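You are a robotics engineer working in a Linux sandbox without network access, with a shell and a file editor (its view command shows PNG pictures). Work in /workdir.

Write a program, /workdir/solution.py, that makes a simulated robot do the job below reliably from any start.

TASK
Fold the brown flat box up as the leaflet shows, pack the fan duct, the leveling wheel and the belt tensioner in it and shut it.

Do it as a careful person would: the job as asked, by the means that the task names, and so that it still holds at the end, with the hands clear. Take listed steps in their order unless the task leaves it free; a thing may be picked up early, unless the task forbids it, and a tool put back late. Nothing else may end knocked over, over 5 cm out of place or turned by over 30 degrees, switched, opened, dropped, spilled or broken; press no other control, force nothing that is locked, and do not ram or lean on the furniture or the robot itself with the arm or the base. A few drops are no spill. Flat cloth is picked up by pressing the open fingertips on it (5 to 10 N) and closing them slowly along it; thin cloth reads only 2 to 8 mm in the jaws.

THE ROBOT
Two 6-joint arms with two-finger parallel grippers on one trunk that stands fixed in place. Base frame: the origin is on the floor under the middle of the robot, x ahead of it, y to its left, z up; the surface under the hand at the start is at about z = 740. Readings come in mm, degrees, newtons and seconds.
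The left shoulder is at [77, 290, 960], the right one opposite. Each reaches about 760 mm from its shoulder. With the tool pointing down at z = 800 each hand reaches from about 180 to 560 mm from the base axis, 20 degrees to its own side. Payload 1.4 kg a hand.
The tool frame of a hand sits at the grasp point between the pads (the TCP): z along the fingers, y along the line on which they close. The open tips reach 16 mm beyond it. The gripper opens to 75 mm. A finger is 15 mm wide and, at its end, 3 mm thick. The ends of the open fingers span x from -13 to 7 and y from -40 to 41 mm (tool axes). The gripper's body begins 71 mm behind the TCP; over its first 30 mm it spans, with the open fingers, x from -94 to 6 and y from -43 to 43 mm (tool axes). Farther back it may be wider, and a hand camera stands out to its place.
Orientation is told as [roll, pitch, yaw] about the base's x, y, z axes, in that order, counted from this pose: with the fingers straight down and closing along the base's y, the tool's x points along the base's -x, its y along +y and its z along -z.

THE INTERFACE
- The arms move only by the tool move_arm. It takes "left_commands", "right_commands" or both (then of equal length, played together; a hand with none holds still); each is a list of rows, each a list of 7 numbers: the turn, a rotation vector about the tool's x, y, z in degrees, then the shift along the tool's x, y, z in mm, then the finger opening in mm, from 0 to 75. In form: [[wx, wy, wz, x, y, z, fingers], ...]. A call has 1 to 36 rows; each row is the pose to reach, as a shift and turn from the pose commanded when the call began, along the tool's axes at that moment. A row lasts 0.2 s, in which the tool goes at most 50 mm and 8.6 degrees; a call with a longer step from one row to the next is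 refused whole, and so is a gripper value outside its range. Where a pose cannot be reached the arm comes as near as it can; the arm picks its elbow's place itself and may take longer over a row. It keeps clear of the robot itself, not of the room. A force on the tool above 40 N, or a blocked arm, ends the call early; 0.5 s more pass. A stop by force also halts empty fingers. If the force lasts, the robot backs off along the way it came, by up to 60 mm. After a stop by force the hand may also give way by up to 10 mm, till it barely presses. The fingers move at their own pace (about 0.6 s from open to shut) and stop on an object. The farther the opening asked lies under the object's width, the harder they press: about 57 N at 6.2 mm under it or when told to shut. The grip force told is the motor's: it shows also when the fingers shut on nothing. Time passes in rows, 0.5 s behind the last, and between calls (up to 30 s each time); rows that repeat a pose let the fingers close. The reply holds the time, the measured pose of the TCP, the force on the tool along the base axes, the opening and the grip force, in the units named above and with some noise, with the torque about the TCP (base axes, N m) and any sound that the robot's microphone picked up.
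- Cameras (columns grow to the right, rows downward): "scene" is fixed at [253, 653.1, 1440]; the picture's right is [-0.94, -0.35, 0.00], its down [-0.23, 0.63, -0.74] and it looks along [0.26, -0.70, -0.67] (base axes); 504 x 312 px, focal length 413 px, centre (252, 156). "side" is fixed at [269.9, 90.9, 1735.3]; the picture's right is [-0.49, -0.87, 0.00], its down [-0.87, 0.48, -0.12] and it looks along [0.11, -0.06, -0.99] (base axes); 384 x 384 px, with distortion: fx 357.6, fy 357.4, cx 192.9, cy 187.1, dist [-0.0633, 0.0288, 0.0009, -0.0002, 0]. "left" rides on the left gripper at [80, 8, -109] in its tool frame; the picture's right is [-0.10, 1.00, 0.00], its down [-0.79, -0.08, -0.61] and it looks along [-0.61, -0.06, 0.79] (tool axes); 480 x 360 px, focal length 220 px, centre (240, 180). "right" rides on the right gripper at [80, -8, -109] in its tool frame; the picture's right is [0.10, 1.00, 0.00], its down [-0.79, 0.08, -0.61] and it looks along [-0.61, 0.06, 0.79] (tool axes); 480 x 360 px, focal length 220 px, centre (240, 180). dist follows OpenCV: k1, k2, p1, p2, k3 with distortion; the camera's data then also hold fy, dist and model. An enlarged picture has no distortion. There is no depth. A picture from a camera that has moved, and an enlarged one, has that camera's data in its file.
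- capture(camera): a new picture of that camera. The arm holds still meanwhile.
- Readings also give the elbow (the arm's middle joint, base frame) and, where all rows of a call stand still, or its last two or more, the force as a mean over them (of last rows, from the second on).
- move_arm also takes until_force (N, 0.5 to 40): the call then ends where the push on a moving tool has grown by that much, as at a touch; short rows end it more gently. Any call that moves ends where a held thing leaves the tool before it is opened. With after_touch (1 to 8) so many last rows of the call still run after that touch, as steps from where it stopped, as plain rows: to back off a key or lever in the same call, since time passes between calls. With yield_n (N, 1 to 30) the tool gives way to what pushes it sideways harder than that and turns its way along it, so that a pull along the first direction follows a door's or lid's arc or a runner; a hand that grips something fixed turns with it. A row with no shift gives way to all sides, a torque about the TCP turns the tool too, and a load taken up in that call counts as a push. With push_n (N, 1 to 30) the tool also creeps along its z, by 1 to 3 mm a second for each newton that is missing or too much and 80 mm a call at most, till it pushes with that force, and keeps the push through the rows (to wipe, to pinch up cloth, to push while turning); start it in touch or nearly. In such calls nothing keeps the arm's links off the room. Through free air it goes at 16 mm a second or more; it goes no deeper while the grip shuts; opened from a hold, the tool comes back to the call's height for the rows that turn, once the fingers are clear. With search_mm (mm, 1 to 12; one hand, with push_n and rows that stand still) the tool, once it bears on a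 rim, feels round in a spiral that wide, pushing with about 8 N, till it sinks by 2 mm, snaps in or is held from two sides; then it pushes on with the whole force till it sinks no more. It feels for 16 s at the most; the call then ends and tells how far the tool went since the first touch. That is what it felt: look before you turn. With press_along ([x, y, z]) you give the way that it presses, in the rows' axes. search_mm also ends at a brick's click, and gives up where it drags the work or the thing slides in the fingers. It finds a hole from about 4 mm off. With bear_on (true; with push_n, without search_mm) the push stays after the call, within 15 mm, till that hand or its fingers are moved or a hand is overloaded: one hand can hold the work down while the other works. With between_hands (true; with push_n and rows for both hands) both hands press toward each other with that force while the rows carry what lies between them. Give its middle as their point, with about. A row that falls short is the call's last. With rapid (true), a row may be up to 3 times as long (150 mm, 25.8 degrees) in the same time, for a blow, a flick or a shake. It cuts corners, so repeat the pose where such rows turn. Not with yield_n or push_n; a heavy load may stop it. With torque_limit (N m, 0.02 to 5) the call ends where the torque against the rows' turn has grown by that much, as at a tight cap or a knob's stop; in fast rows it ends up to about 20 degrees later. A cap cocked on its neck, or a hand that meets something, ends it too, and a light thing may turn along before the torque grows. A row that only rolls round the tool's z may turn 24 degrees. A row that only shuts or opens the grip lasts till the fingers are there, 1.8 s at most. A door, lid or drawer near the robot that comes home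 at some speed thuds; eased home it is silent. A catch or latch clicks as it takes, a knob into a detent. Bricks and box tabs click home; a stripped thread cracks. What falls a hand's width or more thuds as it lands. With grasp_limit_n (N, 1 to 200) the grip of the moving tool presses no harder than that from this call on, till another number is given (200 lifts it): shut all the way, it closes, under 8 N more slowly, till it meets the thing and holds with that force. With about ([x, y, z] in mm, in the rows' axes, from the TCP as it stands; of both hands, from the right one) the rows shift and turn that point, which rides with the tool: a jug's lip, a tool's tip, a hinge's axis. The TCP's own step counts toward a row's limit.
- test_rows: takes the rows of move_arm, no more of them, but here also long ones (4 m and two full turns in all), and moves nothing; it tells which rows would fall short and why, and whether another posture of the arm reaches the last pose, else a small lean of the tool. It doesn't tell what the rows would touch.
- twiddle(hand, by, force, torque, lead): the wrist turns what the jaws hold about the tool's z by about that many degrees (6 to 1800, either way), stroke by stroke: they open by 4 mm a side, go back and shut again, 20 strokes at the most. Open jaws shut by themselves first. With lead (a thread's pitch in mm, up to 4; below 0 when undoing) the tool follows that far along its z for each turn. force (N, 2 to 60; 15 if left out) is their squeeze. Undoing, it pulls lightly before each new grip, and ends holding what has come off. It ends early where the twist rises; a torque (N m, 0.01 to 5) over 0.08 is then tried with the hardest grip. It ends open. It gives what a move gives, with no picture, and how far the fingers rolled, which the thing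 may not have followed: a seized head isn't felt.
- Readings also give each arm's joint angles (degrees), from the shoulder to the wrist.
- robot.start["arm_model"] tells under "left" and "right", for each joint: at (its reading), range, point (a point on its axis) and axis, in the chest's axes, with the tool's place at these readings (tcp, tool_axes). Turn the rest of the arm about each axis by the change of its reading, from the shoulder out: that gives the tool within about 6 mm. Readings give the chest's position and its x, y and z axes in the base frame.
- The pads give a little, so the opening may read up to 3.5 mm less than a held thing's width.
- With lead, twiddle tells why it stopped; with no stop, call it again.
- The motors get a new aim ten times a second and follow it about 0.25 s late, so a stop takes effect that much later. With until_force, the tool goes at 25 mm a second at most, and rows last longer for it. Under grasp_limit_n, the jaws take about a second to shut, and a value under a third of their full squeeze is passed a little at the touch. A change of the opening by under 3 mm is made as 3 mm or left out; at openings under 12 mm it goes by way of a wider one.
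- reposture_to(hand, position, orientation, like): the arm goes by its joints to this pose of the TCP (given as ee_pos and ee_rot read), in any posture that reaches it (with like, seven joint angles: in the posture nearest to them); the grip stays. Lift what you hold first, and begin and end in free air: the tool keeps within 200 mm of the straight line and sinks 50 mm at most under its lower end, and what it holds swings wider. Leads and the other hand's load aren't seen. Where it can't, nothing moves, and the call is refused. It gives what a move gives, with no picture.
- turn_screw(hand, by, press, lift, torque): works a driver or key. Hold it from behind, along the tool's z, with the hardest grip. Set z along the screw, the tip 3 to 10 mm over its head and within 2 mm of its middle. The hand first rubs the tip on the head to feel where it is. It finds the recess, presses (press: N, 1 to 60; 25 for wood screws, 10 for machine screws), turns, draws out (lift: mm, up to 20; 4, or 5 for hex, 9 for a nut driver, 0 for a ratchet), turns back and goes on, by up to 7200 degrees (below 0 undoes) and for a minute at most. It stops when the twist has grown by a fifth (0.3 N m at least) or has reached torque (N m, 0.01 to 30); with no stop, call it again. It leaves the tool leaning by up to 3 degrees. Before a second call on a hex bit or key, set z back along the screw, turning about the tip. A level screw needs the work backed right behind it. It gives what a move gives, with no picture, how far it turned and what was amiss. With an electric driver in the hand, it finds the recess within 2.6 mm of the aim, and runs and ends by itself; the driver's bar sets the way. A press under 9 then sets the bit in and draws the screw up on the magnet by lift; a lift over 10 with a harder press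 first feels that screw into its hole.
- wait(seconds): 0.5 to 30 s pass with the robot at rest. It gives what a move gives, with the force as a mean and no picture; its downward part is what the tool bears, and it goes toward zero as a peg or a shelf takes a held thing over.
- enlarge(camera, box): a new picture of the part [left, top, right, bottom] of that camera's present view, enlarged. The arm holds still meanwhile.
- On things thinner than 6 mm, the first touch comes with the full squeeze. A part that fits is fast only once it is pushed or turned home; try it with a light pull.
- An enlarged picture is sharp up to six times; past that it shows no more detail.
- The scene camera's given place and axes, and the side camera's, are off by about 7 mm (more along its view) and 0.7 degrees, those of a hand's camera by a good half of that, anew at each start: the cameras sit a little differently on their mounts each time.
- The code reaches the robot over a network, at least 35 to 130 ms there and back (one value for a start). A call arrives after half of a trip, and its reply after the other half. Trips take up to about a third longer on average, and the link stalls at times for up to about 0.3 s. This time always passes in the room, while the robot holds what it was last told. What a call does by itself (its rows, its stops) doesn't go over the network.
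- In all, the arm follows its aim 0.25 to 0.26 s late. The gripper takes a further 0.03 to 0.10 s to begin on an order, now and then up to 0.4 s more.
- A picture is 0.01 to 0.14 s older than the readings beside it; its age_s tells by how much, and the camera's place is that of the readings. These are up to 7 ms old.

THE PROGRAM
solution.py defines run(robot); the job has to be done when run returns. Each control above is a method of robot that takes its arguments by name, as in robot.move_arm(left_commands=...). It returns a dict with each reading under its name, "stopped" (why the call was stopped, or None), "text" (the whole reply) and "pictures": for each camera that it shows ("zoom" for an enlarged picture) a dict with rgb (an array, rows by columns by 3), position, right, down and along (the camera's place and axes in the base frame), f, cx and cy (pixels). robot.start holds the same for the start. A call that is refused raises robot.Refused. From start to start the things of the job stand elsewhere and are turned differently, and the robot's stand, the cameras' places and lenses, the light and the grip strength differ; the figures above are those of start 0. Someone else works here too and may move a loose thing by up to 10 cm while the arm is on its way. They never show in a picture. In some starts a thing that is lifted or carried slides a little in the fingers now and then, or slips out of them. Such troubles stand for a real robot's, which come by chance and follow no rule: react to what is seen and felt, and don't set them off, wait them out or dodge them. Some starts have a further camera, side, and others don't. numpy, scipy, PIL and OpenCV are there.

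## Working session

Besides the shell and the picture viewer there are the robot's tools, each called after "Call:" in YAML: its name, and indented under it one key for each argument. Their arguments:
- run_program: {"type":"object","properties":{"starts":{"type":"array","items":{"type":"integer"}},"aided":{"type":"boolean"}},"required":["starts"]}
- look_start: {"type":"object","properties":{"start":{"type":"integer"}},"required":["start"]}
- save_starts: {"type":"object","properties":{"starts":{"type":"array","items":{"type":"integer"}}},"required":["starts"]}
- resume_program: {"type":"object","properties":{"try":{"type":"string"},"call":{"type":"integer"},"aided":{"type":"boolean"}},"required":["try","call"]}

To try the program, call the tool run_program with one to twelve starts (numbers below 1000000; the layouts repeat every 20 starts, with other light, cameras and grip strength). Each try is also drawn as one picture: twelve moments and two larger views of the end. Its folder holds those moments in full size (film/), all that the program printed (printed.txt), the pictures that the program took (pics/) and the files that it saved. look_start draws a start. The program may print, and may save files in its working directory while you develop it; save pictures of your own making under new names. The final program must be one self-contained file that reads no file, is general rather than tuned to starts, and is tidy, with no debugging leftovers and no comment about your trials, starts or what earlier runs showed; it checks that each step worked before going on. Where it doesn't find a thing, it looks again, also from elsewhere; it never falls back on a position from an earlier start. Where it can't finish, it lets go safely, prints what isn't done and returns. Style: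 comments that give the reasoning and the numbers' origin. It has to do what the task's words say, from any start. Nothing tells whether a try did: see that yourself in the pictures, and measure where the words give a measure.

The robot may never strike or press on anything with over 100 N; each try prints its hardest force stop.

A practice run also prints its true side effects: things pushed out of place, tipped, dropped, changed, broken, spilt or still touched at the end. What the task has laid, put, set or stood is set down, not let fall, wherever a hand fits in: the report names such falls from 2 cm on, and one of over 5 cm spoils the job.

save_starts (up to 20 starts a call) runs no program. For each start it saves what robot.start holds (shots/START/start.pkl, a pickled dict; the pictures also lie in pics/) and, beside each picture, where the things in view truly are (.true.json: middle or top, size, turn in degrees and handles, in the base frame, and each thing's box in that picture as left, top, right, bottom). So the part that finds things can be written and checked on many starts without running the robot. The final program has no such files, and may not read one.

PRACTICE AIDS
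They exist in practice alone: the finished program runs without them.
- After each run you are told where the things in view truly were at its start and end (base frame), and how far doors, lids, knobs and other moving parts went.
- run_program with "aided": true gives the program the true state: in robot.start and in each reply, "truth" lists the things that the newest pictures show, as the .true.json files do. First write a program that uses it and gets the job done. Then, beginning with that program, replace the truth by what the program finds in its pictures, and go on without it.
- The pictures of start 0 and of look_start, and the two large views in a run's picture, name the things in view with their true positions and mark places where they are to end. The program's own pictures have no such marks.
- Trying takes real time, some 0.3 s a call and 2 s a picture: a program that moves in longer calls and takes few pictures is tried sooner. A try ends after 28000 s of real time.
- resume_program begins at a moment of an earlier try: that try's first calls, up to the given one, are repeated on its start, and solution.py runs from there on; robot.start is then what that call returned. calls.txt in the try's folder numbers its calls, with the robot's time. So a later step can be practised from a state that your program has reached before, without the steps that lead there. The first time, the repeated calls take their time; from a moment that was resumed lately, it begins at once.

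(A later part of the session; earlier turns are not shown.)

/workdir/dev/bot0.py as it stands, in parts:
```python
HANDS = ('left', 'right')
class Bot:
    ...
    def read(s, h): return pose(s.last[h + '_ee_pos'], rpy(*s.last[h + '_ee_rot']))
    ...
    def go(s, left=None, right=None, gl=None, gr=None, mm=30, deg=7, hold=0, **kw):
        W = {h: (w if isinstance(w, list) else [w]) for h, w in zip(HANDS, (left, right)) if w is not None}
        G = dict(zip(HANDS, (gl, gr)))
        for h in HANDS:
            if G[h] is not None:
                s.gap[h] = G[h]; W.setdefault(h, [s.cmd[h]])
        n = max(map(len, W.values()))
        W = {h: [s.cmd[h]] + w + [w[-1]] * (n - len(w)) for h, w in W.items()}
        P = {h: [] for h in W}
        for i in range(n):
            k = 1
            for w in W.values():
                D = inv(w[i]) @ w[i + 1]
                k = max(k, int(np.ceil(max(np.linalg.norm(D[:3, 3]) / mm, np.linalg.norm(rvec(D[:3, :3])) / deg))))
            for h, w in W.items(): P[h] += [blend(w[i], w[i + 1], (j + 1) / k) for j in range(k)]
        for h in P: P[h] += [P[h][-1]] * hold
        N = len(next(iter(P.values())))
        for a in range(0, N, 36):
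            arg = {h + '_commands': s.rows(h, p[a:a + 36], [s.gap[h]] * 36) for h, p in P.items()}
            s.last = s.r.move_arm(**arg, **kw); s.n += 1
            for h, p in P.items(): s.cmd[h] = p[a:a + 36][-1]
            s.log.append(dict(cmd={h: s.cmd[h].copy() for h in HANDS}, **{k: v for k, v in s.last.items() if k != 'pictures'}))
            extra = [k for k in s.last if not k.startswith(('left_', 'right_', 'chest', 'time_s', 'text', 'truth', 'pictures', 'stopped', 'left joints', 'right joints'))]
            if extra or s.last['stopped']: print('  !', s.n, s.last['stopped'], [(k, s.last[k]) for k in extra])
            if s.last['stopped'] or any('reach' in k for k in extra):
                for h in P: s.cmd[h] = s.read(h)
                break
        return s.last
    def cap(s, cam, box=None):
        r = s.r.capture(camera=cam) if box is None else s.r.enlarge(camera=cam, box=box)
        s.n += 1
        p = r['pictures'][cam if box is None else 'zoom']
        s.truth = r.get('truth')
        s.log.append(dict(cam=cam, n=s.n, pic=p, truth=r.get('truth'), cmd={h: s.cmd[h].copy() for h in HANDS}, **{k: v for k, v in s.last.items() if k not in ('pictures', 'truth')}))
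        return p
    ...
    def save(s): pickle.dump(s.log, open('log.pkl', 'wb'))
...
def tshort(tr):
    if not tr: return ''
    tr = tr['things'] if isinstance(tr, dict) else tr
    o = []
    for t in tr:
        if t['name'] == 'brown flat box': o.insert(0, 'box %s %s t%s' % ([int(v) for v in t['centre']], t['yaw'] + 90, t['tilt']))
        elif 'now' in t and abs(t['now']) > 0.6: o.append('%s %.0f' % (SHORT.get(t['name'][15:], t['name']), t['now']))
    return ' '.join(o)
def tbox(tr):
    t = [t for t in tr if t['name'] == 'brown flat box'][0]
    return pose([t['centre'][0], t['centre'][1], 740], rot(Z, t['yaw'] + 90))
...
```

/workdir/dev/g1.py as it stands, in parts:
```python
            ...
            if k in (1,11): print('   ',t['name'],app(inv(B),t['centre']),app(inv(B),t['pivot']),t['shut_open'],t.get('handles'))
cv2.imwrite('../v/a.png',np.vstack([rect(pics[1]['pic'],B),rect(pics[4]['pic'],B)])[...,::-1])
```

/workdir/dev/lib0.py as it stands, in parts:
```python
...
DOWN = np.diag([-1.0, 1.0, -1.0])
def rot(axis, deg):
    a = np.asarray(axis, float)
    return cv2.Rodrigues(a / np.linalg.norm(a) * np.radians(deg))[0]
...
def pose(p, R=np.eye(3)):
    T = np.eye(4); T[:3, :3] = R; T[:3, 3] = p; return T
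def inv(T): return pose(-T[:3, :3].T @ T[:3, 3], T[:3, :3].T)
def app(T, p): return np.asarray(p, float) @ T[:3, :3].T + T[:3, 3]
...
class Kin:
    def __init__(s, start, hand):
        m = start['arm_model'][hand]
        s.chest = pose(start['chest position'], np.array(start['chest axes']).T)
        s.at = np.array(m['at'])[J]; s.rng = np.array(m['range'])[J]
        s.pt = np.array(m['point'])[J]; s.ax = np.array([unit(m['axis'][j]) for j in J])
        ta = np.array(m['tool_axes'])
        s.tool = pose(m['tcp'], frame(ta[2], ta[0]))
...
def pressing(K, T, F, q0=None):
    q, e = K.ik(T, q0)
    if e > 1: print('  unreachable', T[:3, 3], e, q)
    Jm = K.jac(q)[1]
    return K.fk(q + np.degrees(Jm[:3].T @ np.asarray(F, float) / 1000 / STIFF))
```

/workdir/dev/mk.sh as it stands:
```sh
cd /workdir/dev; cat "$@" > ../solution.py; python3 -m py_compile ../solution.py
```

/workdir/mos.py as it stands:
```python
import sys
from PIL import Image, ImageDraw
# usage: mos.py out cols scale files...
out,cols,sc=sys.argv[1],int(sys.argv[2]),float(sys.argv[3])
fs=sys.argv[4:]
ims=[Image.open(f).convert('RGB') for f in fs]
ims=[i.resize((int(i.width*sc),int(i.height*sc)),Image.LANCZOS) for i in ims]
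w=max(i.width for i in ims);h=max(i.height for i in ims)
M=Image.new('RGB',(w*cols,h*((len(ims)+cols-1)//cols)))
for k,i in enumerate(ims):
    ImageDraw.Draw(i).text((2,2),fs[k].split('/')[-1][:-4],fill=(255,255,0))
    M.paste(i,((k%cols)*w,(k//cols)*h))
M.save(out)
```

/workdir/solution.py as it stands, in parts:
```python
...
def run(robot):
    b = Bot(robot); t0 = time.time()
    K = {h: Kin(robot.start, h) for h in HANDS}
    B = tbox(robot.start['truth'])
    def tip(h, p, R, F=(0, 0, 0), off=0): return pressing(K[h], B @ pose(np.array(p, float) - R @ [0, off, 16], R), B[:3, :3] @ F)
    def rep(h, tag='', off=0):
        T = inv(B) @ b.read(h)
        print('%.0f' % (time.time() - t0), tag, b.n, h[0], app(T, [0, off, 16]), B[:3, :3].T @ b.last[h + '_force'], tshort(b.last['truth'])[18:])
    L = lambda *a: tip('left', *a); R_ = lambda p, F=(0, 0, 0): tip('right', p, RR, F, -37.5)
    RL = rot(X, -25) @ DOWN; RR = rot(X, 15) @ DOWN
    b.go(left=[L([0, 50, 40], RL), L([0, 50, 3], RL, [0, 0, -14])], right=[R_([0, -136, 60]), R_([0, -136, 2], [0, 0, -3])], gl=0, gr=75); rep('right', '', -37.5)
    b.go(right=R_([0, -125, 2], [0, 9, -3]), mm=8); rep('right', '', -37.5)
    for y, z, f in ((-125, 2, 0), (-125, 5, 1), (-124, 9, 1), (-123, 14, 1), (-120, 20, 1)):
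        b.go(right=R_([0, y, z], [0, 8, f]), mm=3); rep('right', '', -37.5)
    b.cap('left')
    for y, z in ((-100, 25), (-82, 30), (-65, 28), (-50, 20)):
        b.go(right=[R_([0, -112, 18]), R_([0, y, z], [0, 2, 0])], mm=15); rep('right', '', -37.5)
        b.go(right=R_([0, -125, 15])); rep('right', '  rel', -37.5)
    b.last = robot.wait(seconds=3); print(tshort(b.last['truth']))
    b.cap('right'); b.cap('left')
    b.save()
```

```bash
cd /workdir/dev; python3 - <<'E'
exec(open('lib0.py').read())
for l in pickle.load(open('../runs/009_start0/log.pkl','rb'))[:11]:
    if 'pic' in l: continue
    print(l['time_s'],l['left_ee_pos'],l['left_ee_rot'],l['left_force'],l['left_ft_torque'],l['left_joint angles'],l['cmd']['left'][:3,3],l['right_joint angles'])
E
cd ../runs/009*; ls film; python3 /workdir/mos.py /workdir/v/a.png 2 1.5 pics/00[89]_left.png pics/01[0-1]_left.png film/0[345]*
```

```text
2.6 [330.1, 159.2, 755.1] [-21.9, 1.7, 6.9] [-1.4, 3.2, 17.8] [0.06, -0.04, 0.07] [13.3, 32.1, 0.0, 124.9, 16.7, 68.9, 21.7] [322.3 167.9 731.8] [35.7, 46.2, 0.0, 91.6, 35.5, 77.6, 29.5]
4.6 [329.9, 159.1, 755.2] [-22.0, 1.8, 7.0] [-2.2, 3.0, 16.2] [0.06, 0.03, -0.02] [13.2, 32.1, 0.0, 124.9, 16.7, 68.8, 21.7] [322.3 167.9 731.8] [37.6, 47.3, 0.0, 89.5, 35.3, 76.2, 31.2]
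5.8 [329.9, 159.1, 755.2] [-22.0, 1.8, 7.0] [-1.4, 2.7, 16.3] [0.06, -0.06, 0.03] [13.2, 32.1, 0.0, 124.9, 16.7, 68.8, 21.7] [322.3 167.9 731.8] [37.6, 47.2, 0.0, 89.2, 35.7, 76.4, 31.4]
7.0 [329.9, 159.1, 755.2] [-22.0, 1.8, 7.0] [-1.9, 2.7, 16.1] [0.05, -0.03, 0.06] [13.2, 32.1, 0.0, 124.9, 16.7, 68.8, 21.7] [322.3 167.9 731.8] [37.7, 47.2, 0.0, 88.9, 36.1, 76.6, 31.4]
8.0 [329.9, 159.2, 755.2] [-22.0, 1.8, 7.0] [-2.6, 3.3, 16.7] [0.03, -0.02, 0.01] [13.2, 32.1, 0.0, 124.9, 16.7, 68.8, 21.7] [322.3 167.9 731.8] [37.8, 47.1, 0.0, 88.6, 36.6, 76.7, 31.5]
8.9 [329.9, 159.2, 755.3] [-22.1, 1.9, 7.0] [-1.4, 4.6, 17.0] [0.05, -0.11, 0.05] [13.2, 32.1, 0.0, 124.9, 16.8, 68.7, 21.7] [322.3 167.9 731.8] [37.8, 46.5, 0.0, 88.6, 37.1, 76.8, 31.6]
10.1 [329.9, 159.2, 755.6] [-22.2, 2.0, 7.1] [-2.2, 4.9, 17.7] [0.06, -0.12, 0.03] [13.1, 32.1, 0.0, 124.9, 16.9, 68.6, 21.8] [322.3 167.9 731.8] [38.0, 46.2, 0.0, 87.7, 38.6, 77.1, 31.7]
11.1 [330.2, 156.9, 760.0] [-23.3, 2.4, 7.2] [0.7, -0.1, 1.2] [-0.05, 0.05, -0.03] [12.9, 31.7, 0.0, 124.6, 17.5, 67.4, 21.9] [322.3 167.9 731.8] [38.0, 46.3, 0.0, 87.7, 39.1, 77.7, 31.8]
11.9 [330.5, 158.2, 759.1] [-22.8, 2.2, 7.3] [-0.1, -0.1, 0.8] [-0.04, 0.07, -0.01] [12.9, 31.7, 0.0, 124.6, 17.4, 68.0, 21.8] [322.3 167.9 731.8] [37.3, 46.0, 0.0, 88.7, 37.5, 76.9, 31.3]
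13.3 [330.5, 158.2, 759.1] [-22.8, 2.2, 7.3] [-0.3, -0.2, 2.3] [-0.07, 0.06, 0.06] [12.9, 31.7, 0.0, 124.6, 17.4, 68.0, 21.8] [322.3 167.9 731.8] [42.1, 48.0, 0.0, 79.6, 41.2, 76.0, 36.4]
00_0s.png
01_0s.png
02_6s.png
03_6s.png
04_11s.png
05_11s.png
06_17s.png
07_17s.png
08_24s.png
09_24s.png
10_24s.png
11_24s.pngTraceback (most recent call last):
  File "/workdir/mos.py", line 6, in <module>
    ims=[Image.open(f).convert('RGB') for f in fs]
         ~~~~~~~~~~^^^
    fp = builtins.open(filename, "rb")
FileNotFoundError: [Errno 2] No such file or directory: 'pics/01[0-1]_left.png'
```

```bash
cd /workdir/dev; sed -i "s/'left joints', 'right joints'/'left joints', 'right joints', 'stops so'/" bot0.py; cat > e2.py <<'E'
def run(robot):
    b = Bot(robot); t0 = time.time()
    K = {h: Kin(robot.start, h) for h in HANDS}
    B = tbox(robot.start['truth'])
    def tip(h, p, R, F=(0, 0, 0), off=0): return pressing(K[h], B @ pose(np.array(p, float) - R @ [0, off, 16], R), B[:3, :3] @ F)
    def rep(h, tag='', off=0):
        T = inv(B) @ b.read(h)
        print(tag, b.n, h[0], app(T, [0, off, 16]), B[:3, :3].T @ b.last[h + '_force'], tshort(b.last['truth'])[18:])
    L = lambda *a: tip('left', *a); R_ = lambda p, F=(0, 0, 0): tip('right', p, RR, F)
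    RL = rot(X, -25) @ DOWN; RR = rot(X, 12) @ DOWN
    b.go(left=[L([0, 5, 40], RL), L([0, 5, 6], RL), L([0, 5, 3], RL, [0, 0, -14])], right=[R_([0, -136, 60]), R_([0, -136, 8]), R_([0, -136, 2], [0, 0, -3])], gl=0, gr=0); rep('right'); rep('left')
    b.go(right=R_([0, -125, 2], [0, 9, -3]), mm=8); rep('right')
    for y, z, f in ((-125, 2, 0), (-125, 5, 1), (-124, 9, 1), (-123, 14, 1), (-120, 20, 1), (-116, 26, 1)):
        b.go(right=R_([0, y, z], [0, 8, f]), mm=3); rep('right')
    b.cap('left')
    for y, z in ((-95, 28), (-82, 30), (-65, 28), (-50, 20)):
        b.go(right=[R_([0, y, z], [0, 3, 0])], mm=12); rep('right')
        b.go(right=R_([0, -120, 20])); rep('right', '  rel')
    b.last = robot.wait(seconds=3); print(tshort(b.last['truth']))
    b.cap('right'); b.cap('left')
    b.save()
E
sh mk.sh lib0.py bot0.py e2.py
```

```text
(no output)
```

Call:
run_program:
  starts: [0]
  aided: true

```text
start 0: the program ran to its end; ended at 26 s after 20 calls; force stops 0; side effects: spares box is still touched; picture: runs/010_start0/film.png
truly, at the start (base frame, mm): brown flat box middle [347.0, 92.0, 741.0], turned -83.0 degrees; fan duct middle [334.0, -163.0, 753.0], turned -74.0 degrees; brown flat box inside top [349.0, 92.0, 743.0], turned -83.0 degrees; leveling wheel middle [412.0, -148.0, 753.0], turned -80.0 degrees; belt tensioner middle [491.0, -134.0, 753.0], turned -88.0 degrees; spares tray middle [412.0, -148.0, 744.0], turned -80.0 degrees; brown flat box left side middle [335.0, 195.0, 741.0], turned to 0.0 degrees (shut 90.0, open 0.0); brown flat box front wall middle [260.0, 82.0, 741.0], turned to -0.0 degrees (shut 90.0, open 0.0); brown flat box left front ear middle [245.0, 184.0, 741.0], turned to -0.0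 degrees (shut 90.0, open 0.0); brown flat box wall top middle [235.0, 79.0, 741.0], turned to -0.0 degrees (shut 90.0, open 0.0); brown flat box inner wall middle [211.0, 76.0, 741.0], turned to 0.0 degrees (shut 90.0, open 0.0); brown flat box left back ear middle [422.0, 205.0, 741.0], turned to 0.0 degrees (shut 90.0, open 0.0); brown flat box back wall middle [435.0, 103.0, 741.0], turned to -0.0 degrees (shut 90.0, open 0.0); brown flat box right side middle [360.0, -10.0, 741.0], turned to 0.0 degrees (shut 90.0, open 0.0); brown flat box right front ear middle [270.0, -21.0, 741.0], turned to -0.0 degrees (shut 90.0, open 0.0); brown flat box right back ear middle [447.0, 1.0, 741.0], turned to 0.0 degrees (shut 90.0, open 0.0)
truly, at the end (base frame, mm): brown flat box middle [347.0, 92.0, 741.0], turned -83.0 degrees; fan duct middle [334.0, -163.0, 753.0], turned -74.0 degrees; brown flat box inside top [349.0, 92.0, 743.0], turned -83.0 degrees; leveling wheel middle [412.0, -148.0, 753.0], turned -80.0 degrees; belt tensioner middle [491.0, -134.0, 753.0], turned -88.0 degrees; brown flat box right side middle [359.0, -10.0, 742.0], turned to 0.8 degrees (shut 90.0, open 0.0); brown flat box left side middle [335.0, 195.0, 742.0], turned to 0.1 degrees (shut 90.0, open 0.0); brown flat box back wall middle [435.0, 103.0, 741.0], turned to 0.1 degrees (shut 90.0, open 0.0); brown flat box right back ear middle [446.0, 1.0, 742.0], turned to 0.1 degrees (shut 90.0, open 0.0); brown flat box front wall middle [259.0, 82.0, 741.0], turned to -0.0 degrees (shut 90.0, open 0.0); brown flat box right front ear middle [270.0, -21.0, 742.0], turned to 0.0 degrees (shut 90.0, open 0.0); brown flat box wall top middle [235.0, 79.0, 742.0], turned to -0.0 degrees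 (shut 90.0, open 0.0); brown flat box left back ear middle [422.0, 205.0, 742.0], turned to 0.1 degrees (shut 90.0, open 0.0); brown flat box left front ear middle [245.0, 184.0, 742.0], turned to -0.0 degrees (shut 90.0, open 0.0); spares tray middle [412.0, -148.0, 744.0], turned -80.0 degrees; brown flat box inner wall middle [210.0, 76.0, 742.0], turned to -0.0 degrees (shut 90.0, open 0.0)
truly, parts that move: brown flat box left side turns from 90 (shut) to 0 (open) degrees: 0 at the start, 0 to 0.1 on the way, 0.1 at the end; brown flat box front wall turns from 90 (shut) to 0 (open) degrees: -0 at the start, -0 to -0 on the way, -0 at the end; brown flat box left front ear turns from 90 (shut) to 0 (open) degrees: -0 at the start, -0 to -0 on the way, -0 at the end; brown flat box wall top turns from 90 (shut) to 0 (open) degrees: -0 at the start, -0 to -0 on the way, -0 at the end; brown flat box inner wall turns from 90 (shut) to 0 (open) degrees: 0 at the start, 0 to 0 on the way, -0 at the end; brown flat box left back ear turns from 90 (shut) to 0 (open) degrees: 0 at the start, 0 to 0.1 on the way, 0.1 at the end; brown flat box back wall turns from 90 (shut) to 0 (open) degrees: -0 at the start, -0 to 0.1 on the way, 0.1 at the end; brown flat box right side turns from 90 (shut) to 0 (open) degrees: 0 at the start, 0 to 4.2 on the way, 0.8 at the end
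 1 r [  -0.4 -138.7    1.7] [1.6 0.6 5.5]  7.0 t0
 1 l [-0.8  8.1  1.7] [ 1.7  0.4 15. ]  7.0 t0
 2 r [  -1.2 -120.7    2.9] [-1.  -9.5  6. ]  7.0 t0
 3 r [  -0.8 -121.     3.6] [ 1.7 -5.9  0.7]  7.0 t0
 4 r [  -0.5 -120.8    5.8] [-0.5 -7.  -3.6]  7.0 t0 RS 3
 5 r [  -0.6 -120.7    6.8] [ 0.6 -6.8 -2.1]  7.0 t0 RS 4
 6 r [  3.3 -87.8  26.1] [ 1.4  0.6 -0.5]  7.0 t0 RS 1
 7 r [  6.2 -83.2  31.3] [-2.4 -1.1 -0.7]  7.0 t0 RS 1
 8 r [  4.8 -79.1  37.7] [ 0.1  0.6 -1. ]  7.0 t0 RS 1
 10 r [  3.7 -79.2  35.4] [ 2.7  0.6 -0.1]  7.0 t0 RS 1
  rel 11 r [  -2.4 -120.4   17. ] [ 2.4  1.6 -0.8]  7.0 t0 RS 1
 12 r [  2.2 -68.4  35.8] [-0.6 -0.3  0.7]  7.0 t0 RS 1
  rel 13 r [  -1.8 -119.2   17.7] [ 3.6  1.8 -1. ]  7.0 t0 RS 1
 14 r [  2.4 -49.8  34.8] [ 5.9  1.9 -0.4]  7.0 t0 RS 1
  rel 15 r [  -1.8 -120.6   18.1] [-1.3 -0.2  0.5]  7.0 t0 RS 1
 16 r [  2.6 -35.2  27.5] [-2.  -1.3  0.6]  7.0 t0 RS 1
  rel 17 r [   0.9 -119.6   18.7] [ 2.1  1.8 -0.8]  7.0 t0 RS 1
box [347, 92, 741] 7.0 t0 RS 1
```

```bash
cd /workdir/dev; python3 - <<'E'
s=open('e2.py').read()
s=s.replace("tip('right', p, RR, F)","tip('right', p, RR, F, -37.5)").replace("gr=0","gr=75").replace("app(T, [0, off, 16])","app(T, [0, -37.5*(h=='right'), 16])")
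s=s.replace("[0, 9, -3]","[0, 11, -3]").replace("[0, 8, f]","[0, 10 if z<15 else 7, f]").replace("[0, 5, ","[0, 12, ")
s=s.replace("""    b.cap('left')
    for y, z in ((-95, 28), (-82, 30), (-65, 28), (-50, 20)):
""","""    b.cap('left')
    b.go(right=R_([0, -105, 26], [0, 3, 0])); rep('right')
    b.go(right=R_([0, -130, 50])); rep('right', 'rel')
    b.go(right=R_([0, -175, 70]), gr=75); b.go(right=R_([0, -175, 40]), gr=0)
    R_ = lambda p, F=(0, 0, 0): tip('right', p, RR, F)
    b.go(right=[R_([0, -135, 8])]); rep('right')
    for y, z in ((-100, 22), (-85, 30), (-68, 28), (-52, 20)):
""")
open('e2.py','w').write(s)
E
sh mk.sh lib0.py bot0.py e2.py
```

```text
(no output)
```

Call:
run_program:
  starts: [0]
  aided: true

```text
start 0: the program ran to its end; ended at 33 s after 25 calls; force stops 0; side effects: spares box is still touched; picture: runs/011_start0/film.png
truly, at the start (base frame, mm): brown flat box middle [347.0, 92.0, 741.0], turned -83.0 degrees; fan duct middle [334.0, -163.0, 753.0], turned -74.0 degrees; brown flat box inside top [349.0, 92.0, 743.0], turned -83.0 degrees; leveling wheel middle [412.0, -148.0, 753.0], turned -80.0 degrees; belt tensioner middle [491.0, -134.0, 753.0], turned -88.0 degrees; spares tray middle [412.0, -148.0, 744.0], turned -80.0 degrees; brown flat box left side middle [335.0, 195.0, 741.0], turned to 0.0 degrees (shut 90.0, open 0.0); brown flat box front wall middle [260.0, 82.0, 741.0], turned to -0.0 degrees (shut 90.0, open 0.0); brown flat box left front ear middle [245.0, 184.0, 741.0], turned to -0.0 degrees (shut 90.0, open 0.0); brown flat box wall top middle [235.0, 79.0, 741.0], turned to -0.0 degrees (shut 90.0, open 0.0); brown flat box inner wall middle [211.0, 76.0, 741.0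], turned to 0.0 degrees (shut 90.0, open 0.0); brown flat box left back ear middle [422.0, 205.0, 741.0], turned to 0.0 degrees (shut 90.0, open 0.0); brown flat box back wall middle [435.0, 103.0, 741.0], turned to -0.0 degrees (shut 90.0, open 0.0); brown flat box right side middle [360.0, -10.0, 741.0], turned to 0.0 degrees (shut 90.0, open 0.0); brown flat box right front ear middle [270.0, -21.0, 741.0], turned to -0.0 degrees (shut 90.0, open 0.0); brown flat box right back ear middle [447.0, 1.0, 741.0], turned to 0.0 degrees (shut 90.0, open 0.0)
truly, at the end (base frame, mm): brown flat box middle [347.0, 93.0, 741.0], turned -83.0 degrees; fan duct middle [334.0, -163.0, 753.0], turned -74.0 degrees; brown flat box inside top [349.0, 93.0, 743.0], turned -83.0 degrees; leveling wheel middle [412.0, -148.0, 753.0], turned -80.0 degrees; belt tensioner middle [491.0, -134.0, 753.0], turned -88.0 degrees; brown flat box right side middle [360.0, -10.0, 741.0], turned to 0.0 degrees (shut 90.0, open 0.0); brown flat box left side middle [335.0, 195.0, 741.0], turned to 0.0 degrees (shut 90.0, open 0.0); brown flat box back wall middle [435.0, 103.0, 741.0], turned to 0.0 degrees (shut 90.0, open 0.0); brown flat box front wall middle [259.0, 82.0, 741.0], turned to 0.0 degrees (shut 90.0, open 0.0); brown flat box right back ear middle [446.0, 1.0, 742.0], turned to 0.0 degrees (shut 90.0, open 0.0); brown flat box right front ear middle [270.0, -20.0, 742.0], turned to -0.0 degrees (shut 90.0, open 0.0); brown flat box left back ear middle [422.0, 205.0, 742.0], turned to 0.0 degrees (shut 90.0, open 0.0); brown flat box wall top middle [235.0, 79.0, 742.0], turned to -0.0 degrees (shut 90.0, open 0.0); brown flat box left front ear middle [245.0, 184.0, 742.0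], turned to -0.0 degrees (shut 90.0, open 0.0); spares tray middle [412.0, -148.0, 744.0], turned -80.0 degrees; brown flat box inner wall middle [210.0, 76.0, 742.0], turned to -0.0 degrees (shut 90.0, open 0.0)
truly, parts that move: brown flat box left side turns from 90 (shut) to 0 (open) degrees: 0 at the start, 0 to 0 on the way, 0 at the end; brown flat box front wall turns from 90 (shut) to 0 (open) degrees: -0 at the start, -0 to -0 on the way, 0 at the end; brown flat box left front ear turns from 90 (shut) to 0 (open) degrees: -0 at the start, -0 to -0 on the way, -0 at the end; brown flat box wall top turns from 90 (shut) to 0 (open) degrees: -0 at the start, -0 to -0 on the way, -0 at the end; brown flat box inner wall turns from 90 (shut) to 0 (open) degrees: 0 at the start, 0 to 0 on the way, -0 at the end; brown flat box left back ear turns from 90 (shut) to 0 (open) degrees: 0 at the start, 0 to 0 on the way, 0 at the end; brown flat box back wall turns from 90 (shut) to 0 (open) degrees: -0 at the start, -0 to -0 on the way, 0 at the end; brown flat box right side turns from 90 (shut) to 0 (open) degrees: 0 at the start, 0 to 9.1 on the way, 0 at the end
 1 r [  -0.2 -139.     1.8] [2.2 0.9 2.1]  7.0 t0
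 1 l [-1.2 15.   1.6] [ 1.7 -0.7 14.1]  7.0 t0
 2 r [  -2.6 -117.8    3. ] [ -2.8 -10.    2.1]  7.0 t0
 3 r [  -2.1 -117.9    4.8] [ 4.3 -4.7 -0.5]  7.0 t0 RS 2
 4 r [  -2.1 -117.8    5.9] [ 2.  -6.2 -1. ]  7.0 t0 RS 3
 5 r [  -2.  -117.6    7.4] [ 0.8 -7.1 -1.8]  7.0 t0 RS 5
 6 r [  -2.1 -117.1   10.5] [ 1.  -6.7 -2.9]  7.0 t0 RS 9
 7 r [  5.3 -83.3  29.6] [-1.  -0.2 -2.8]  7.0 t0
 8 r [  5.9 -80.3  34.5] [-0.2 -1.  -0.6]  7.0 t0
 10 r [  4.1 -87.8  32.5] [ 5.2  1.3 -1.7]  7.0 t0
rel 11 r [   0.1 -129.3   48.9] [ 5.2  3.8 -1.2]  7.0 t0
 14 r [   1.7 -172.5    2.1] [-0.9 -0.6  1.4]  7.0 t0
 15 r [   3.2 -122.    17.6] [-2.2 -1.4  0.5]  7.0 t0
  rel 16 r [  -0.9 -156.8    9.7] [ 3.6  2.7 -1.3]  7.0 t0
 17 r [   4.1 -107.3   27.1] [-2.3 -1.5  0.5]  7.0 t0
  rel 18 r [  -1.2 -156.7   10. ] [ 4.6  3.  -1.8]  7.0 t0
 19 r [  3.3 -89.1  25.5] [ 4.9  2.8 -2.1]  7.0 t0
  rel 20 r [  -1.2 -155.9   11.3] [ 2.9  1.6 -1. ]  7.0 t0
 21 r [  3.1 -72.5  17.3] [ 2.5  0.9 -2.1]  7.0 t0
  rel 22 r [  -0.4 -156.4   10.3] [ 6.  3. -2.]  7.0 t0
box [347, 93, 741] 7.0 t0
```

```bash
cd /workdir/dev; cat > e2.py <<'E'
def ang(b, name):
    for t in b.last['truth']:
        if t['name'] == 'brown flat box ' + name: return t['now']
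def run(robot):
    b = Bot(robot)
    K = {h: Kin(robot.start, h) for h in HANDS}
    B = tbox(robot.start['truth'])
    def tip(h, p, R, F=(0, 0, 0), off=0): return pressing(K[h], B @ pose(np.array(p, float) - R @ [0, off, 16], R), B[:3, :3] @ F)
    L = lambda *a: tip('left', *a)
    RL = rot(X, -25) @ DOWN
    b.go(left=[L([0, 20, 40], RL), L([0, 20, 6], RL), L([0, 20, 3], RL, [0, 0, -24])], gl=0)
    for tilt, g, N in ((40, 75, 12), (12, 0, 14), (15, 75, 10), (15, 75, 17), (5, 75, 20)):
        RR = rot(X, tilt) @ DOWN; off = -g / 2
        R_ = lambda p, F=(0, 0, 0): tip('right', p, RR, F, off)
        b.go(right=[R_([0, -130, 40]), R_([0, -130, 8]), R_([0, -130, 2], [0, 0, -3])], gr=g)
        b.go(right=[R_([0, -120, 2], [0, 4, -3]), R_([0, -119, 2], [0, N, -3])], mm=10)
        out = []
        for a in (0, 3, 6, 9, 12, 15, 19, 24, 30):
            c, s = np.cos(np.radians(a)), np.sin(np.radians(a)); ft = min(0.42 * a, 7) + 1
            b.go(right=R_([0, -119 + 43.5 * (1 - c), 3 + 43.5 * s], [0, N * c + ft * s, -N * s + ft * c]), mm=4)
            p = app(inv(B) @ b.read('right'), [0, off, 16]); F = B[:3, :3].T @ b.last['right_force']
            out.append('%.1f (%.0f,%.1f|%.0f,%.0f)' % (ang(b, 'right side'), p[1], p[2], F[1], F[2]))
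            if p[1] > -104: break
        print(tilt, g, N, ' '.join(out))
        b.go(right=[R_([0, -125, 40])]); print('   rel', tshort(b.last['truth']))
        if ang(b, 'right side') > 4: break
    b.save()
E
sh mk.sh lib0.py bot0.py e2.py
```

```text
(no output)
```

Call:
run_program:
  starts: [0]
  aided: true

```text
start 0: the program ran to its end; ended at 49 s after 36 calls; force stops 0; side effects: spares box is still touched; picture: runs/012_start0/film.png
truly, at the start (base frame, mm): brown flat box middle [347.0, 92.0, 741.0], turned -83.0 degrees; fan duct middle [334.0, -163.0, 753.0], turned -74.0 degrees; brown flat box inside top [349.0, 92.0, 743.0], turned -83.0 degrees; leveling wheel middle [412.0, -148.0, 753.0], turned -80.0 degrees; belt tensioner middle [491.0, -134.0, 753.0], turned -88.0 degrees; spares tray middle [412.0, -148.0, 744.0], turned -80.0 degrees; brown flat box left side middle [335.0, 195.0, 741.0], turned to 0.0 degrees (shut 90.0, open 0.0); brown flat box front wall middle [260.0, 82.0, 741.0], turned to -0.0 degrees (shut 90.0, open 0.0); brown flat box left front ear middle [245.0, 184.0, 741.0], turned to -0.0 degrees (shut 90.0, open 0.0); brown flat box wall top middle [235.0, 79.0, 741.0], turned to -0.0 degrees (shut 90.0, open 0.0); brown flat box inner wall middle [211.0, 76.0, 741.0], turned to 0.0 degrees (shut 90.0, open 0.0); brown flat box left back ear middle [422.0, 205.0, 741.0], turned to 0.0 degrees (shut 90.0, open 0.0); brown flat box back wall middle [435.0, 103.0, 741.0], turned to -0.0 degrees (shut 90.0, open 0.0); brown flat box right side middle [360.0, -10.0, 741.0], turned to 0.0 degrees (shut 90.0, open 0.0); brown flat box right front ear middle [270.0, -21.0, 741.0],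 turned to -0.0 degrees (shut 90.0, open 0.0); brown flat box right back ear middle [447.0, 1.0, 741.0], turned to 0.0 degrees (shut 90.0, open 0.0)
truly, at the end (base frame, mm): brown flat box middle [346.0, 96.0, 741.0], turned -83.0 degrees; fan duct middle [334.0, -163.0, 753.0], turned -74.0 degrees; brown flat box inside top [348.0, 96.0, 743.0], turned -83.0 degrees; leveling wheel middle [412.0, -148.0, 753.0], turned -80.0 degrees; belt tensioner middle [491.0, -134.0, 753.0], turned -88.0 degrees; brown flat box right side middle [359.0, -5.0, 750.0], turned to 22.1 degrees (shut 90.0, open 0.0); brown flat box left side middle [334.0, 199.0, 741.0], turned to 0.1 degrees (shut 90.0, open 0.0); brown flat box back wall middle [434.0, 107.0, 741.0], turned to 0.1 degrees (shut 90.0, open 0.0); brown flat box front wall middle [259.0, 85.0, 742.0], turned to 0.0 degrees (shut 90.0, open 0.0); brown flat box right back ear middle [446.0, 7.0, 750.0], turned to 0.1 degrees (shut 90.0, open 0.0); brown flat box right front ear middle [269.0, -16.0, 750.0], turned to -0.0 degrees (shut 90.0, open 0.0); brown flat box left back ear middle [420.0, 209.0, 742.0], turned to 0.1 degrees (shut 90.0, open 0.0); brown flat box left front ear middle [244.0, 187.0, 742.0], turned to 0.0 degrees (shut 90.0, open 0.0); brown flat box wall top middle [234.0, 82.0, 742.0], turned to -0.0 degrees (shut 90.0, open 0.0); brown flat box inner wall middle [210.0, 79.0, 742.0], turned to -0.0 degrees (shut 90.0, open 0.0); spares tray middle [412.0, -148.0, 744.0], turned -80.0 degrees
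truly, parts that move: brown flat box left side turns from 90 (shut) to 0 (open) degrees: 0 at the start, 0 to 0.1 on the way, 0.1 at the end; brown flat box front wall turns from 90 (shut) to 0 (open) degrees: -0 at the start, -0 to -0 on the way, 0 at the end; brown flat box left front ear turns from 90 (shut) to 0 (open) degrees: -0 at the start, -0 to -0 on the way, 0 at the end; brown flat box wall top turns from 90 (shut) to 0 (open) degrees: -0 at the start, -0 to -0 on the way, -0 at the end; brown flat box inner wall turns from 90 (shut) to 0 (open) degrees: 0 at the start, 0 to 0 on the way, -0 at the end; brown flat box left back ear turns from 90 (shut) to 0 (open) degrees: 0 at the start, 0 to 0.1 on the way, 0.1 at the end; brown flat box back wall turns from 90 (shut) to 0 (open) degrees: -0 at the start, -0 to 0.1 on the way, 0.1 at the end; brown flat box right side turns from 90 (shut) to 0 (open) degrees: 0 at the start, 0 to 43.1 on the way, 22.1 at the end
40 75 12 0.0 (-118,7.3|-10,0) 0.1 (-118,7.5|-10,-0) 0.7 (-118,8.0|-10,-1) 0.0 (-74,37.7|-0,-0)
   rel box [347, 93, 741] 7.0 t0
12 0 14 1.8 (-117,5.4|-11,-0) 2.2 (-117,5.8|-12,-2) 6.6 (-117,8.9|-10,-3) 10.8 (-116,12.1|-12,-4) 14.5 (-115,15.1|-12,0) 0.1 (-43,48.2|-1,-0)
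   rel box [347, 94, 741] 7.0 t0
15 75 10 2.7 (-116,6.0|-4,-1) 4.1 (-115,7.2|-9,-2) 9.5 (-115,11.3|-3,-3) 12.3 (-114,13.2|-7,-2) 0.5 (-59,38.6|-3,1)
   rel box [347, 95, 741] 7.0 t0
15 75 17 3.6 (-113,6.9|-8,-3) 4.8 (-113,7.4|-14,-2) 7.8 (-112,9.8|-13,-2) 13.0 (-111,13.5|-14,-2) 16.9 (-110,16.4|-14,-2) 24.5 (-108,21.8|-13,-0) 31.1 (-106,26.0|-10,0) 43.1 (-101,32.9|-12,4)
   rel box [346, 96, 741] 7.0 t0 RS 22
```

```bash
cd /workdir/dev; cat >> lib0.py <<'E'
def project(cam, P):
    D = np.asarray(P, float) - cam['position']
    d = D @ cam['along']; dd = np.maximum(d, 1e-3)
    x = D @ cam['right'] / dd; y = D @ cam['down'] / dd
    if 'dist' in cam:
        k1, k2, p1, p2, k3 = cam['dist']; r2 = np.minimum(x * x + y * y, 1.5)
        g = 1 + r2 * (k1 + r2 * (k2 + r2 * k3))
        x, y = x * g + 2 * p1 * x * y + p2 * (r2 + 2 * x * x), y * g + p1 * (r2 + 2 * y * y) + 2 * p2 * x * y
    return np.stack([cam['cx'] - .5 + cam['f'] * x, cam['cy'] - .5 + cam.get('fy', cam['f']) * y], -1), d
E
python3 - <<'E'
exec(open('lib0.py').read())
ims=[]
for i in range(20):
    s=pickle.load(open(f'../shots/{i}/start.pkl','rb'))
    ys,xs=np.meshgrid(np.arange(700,-400,-2.5),np.arange(900,50,-2.5))
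    P=np.stack([xs,ys,0*xs+740],-1)
    c=s['pictures']['side']; uv,d=project(c,P)
    im=cv2.remap(c['rgb'],uv[...,0].astype('f4'),uv[...,1].astype('f4'),cv2.INTER_LINEAR)
    for x in range(200,900,200): cv2.line(im,(0,int((900-x)/2.5)),(440,int((900-x)/2.5)),(0,255,255),1); cv2.putText(im,str(x),(0,int((900-x)/2.5)),0,.35,(255,255,0))
    for y in range(-200,700,200): cv2.line(im,(int((700-y)/2.5),0),(int((700-y)/2.5),340),(0,255,255),1); cv2.putText(im,str(y),(int((700-y)/2.5),335),0,.35,(255,255,0))
    cv2.putText(im,str(i),(410,15),0,.6,(255,255,0),2)
    ims.append(im)
    print(i,c['position'],s['pictures']['scene']['position'],s['pictures']['scene']['f'],s['pictures']['scene']['rgb'].shape,'dist' in s['pictures']['scene'],s['pictures']['left']['f'],'dist' in s['pictures']['left'],s['pictures']['left']['rgb'].shape)
cv2.imwrite('../v/a.png',np.vstack([np.hstack(ims[k:k+4]) for k in range(0,20,4)])[...,::-1])
E
```

```text
0 [ 269.9   90.9 1735.3] [ 253.   653.1 1440. ] 412.6 (312, 504, 3) False 219.6 False (360, 480, 3)
1 [ 227.5 -229.4 1801.8] [ 126.7  593.4 1416.2] 407.8 (312, 504, 3) False 219.6 False (360, 480, 3)
2 [ 327.1  248.5 1831.4] [ 434.7  742.5 1477.2] 396.9 (312, 504, 3) False 219.6 False (360, 480, 3)
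3 [  73.3  128.5 2064.2] [1041.1  -16.6 1468. ] 358.4 (312, 504, 3) False 219.6 False (360, 480, 3)
4 [ 322.4  202.2 1725.3] [ 204.3  874.2 1706.3] 428.6 (312, 504, 3) False 219.6 False (360, 480, 3)
5 [ 111.9 -303.5 1976. ] [-137.4  905.6 1500.1] 428.6 (312, 504, 3) False 219.6 False (360, 480, 3)
6 [ 209.2 -326.5 2023.4] [ 105.8  590.9 1469.2] 428.6 (312, 504, 3) False 219.6 False (360, 480, 3)
7 [ 644.5 -111.7 1724.4] [   3.8  832.8 1671.6] 428.6 (312, 504, 3) False 219.6 False (360, 480, 3)
8 [ 426.9  857.5 1824.7] [ 848.8 -709.1 1584.4] 428.6 (312, 504, 3) False 219.6 False (360, 480, 3)
9 [ 532.8  -49.8 1761. ] [ 394.6  689.5 1387.2] 428.6 (312, 504, 3) False 219.6 False (360, 480, 3)
10 [ 684.5  -65.2 1718. ] [ 251.4  543.3 1478.6] 368.7 (312, 504, 3) False 219.6 False (360, 480, 3)
11 [ 635.1  367.6 1688.9] [ 357.8  829.  1380.1] 428.6 (312, 504, 3) False 219.6 False (360, 480, 3)
12 [ 567.1   99.3 1736.3] [ 308.2  748.1 1309.3] 402.5 (312, 504, 3) False 219.6 False (360, 480, 3)
13 [ 481.7  440.9 2032.8] [  45.   712.5 1342.6] 422.8 (312, 504, 3) False 219.6 False (360, 480, 3)
14 [ 276.    13.2 1741.9] [ 862.2  250.4 1545.4] 296.1 (312, 504, 3) False 219.6 False (360, 480, 3)
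15 [ 473.   -54.8 2114.4] [ 290.3  778.  1330.4] 428.6 (312, 504, 3) False 219.6 False (360, 480, 3)
16 [ 539.8 -176.9 1702.9] [ -33.8  667.1 1311.9] 414.5 (312, 504, 3) False 219.6 False (360, 480, 3)
17 [ 394.5 -306.3 1814.1] [1249.1 -262.5 1442.7] 406.0 (312, 504, 3) False 219.6 False (360, 480, 3)
18 [ -33.2 -760.1 1911.8] [1031.9  100.2 1645.9] 363.0 (312, 504, 3) False 219.6 False (360, 480, 3)
19 [ 193.8  443.1 2037.1] [ 402.   711.3 1493.2] 383.4 (312, 504, 3) False 219.6 False (360, 480, 3)
```

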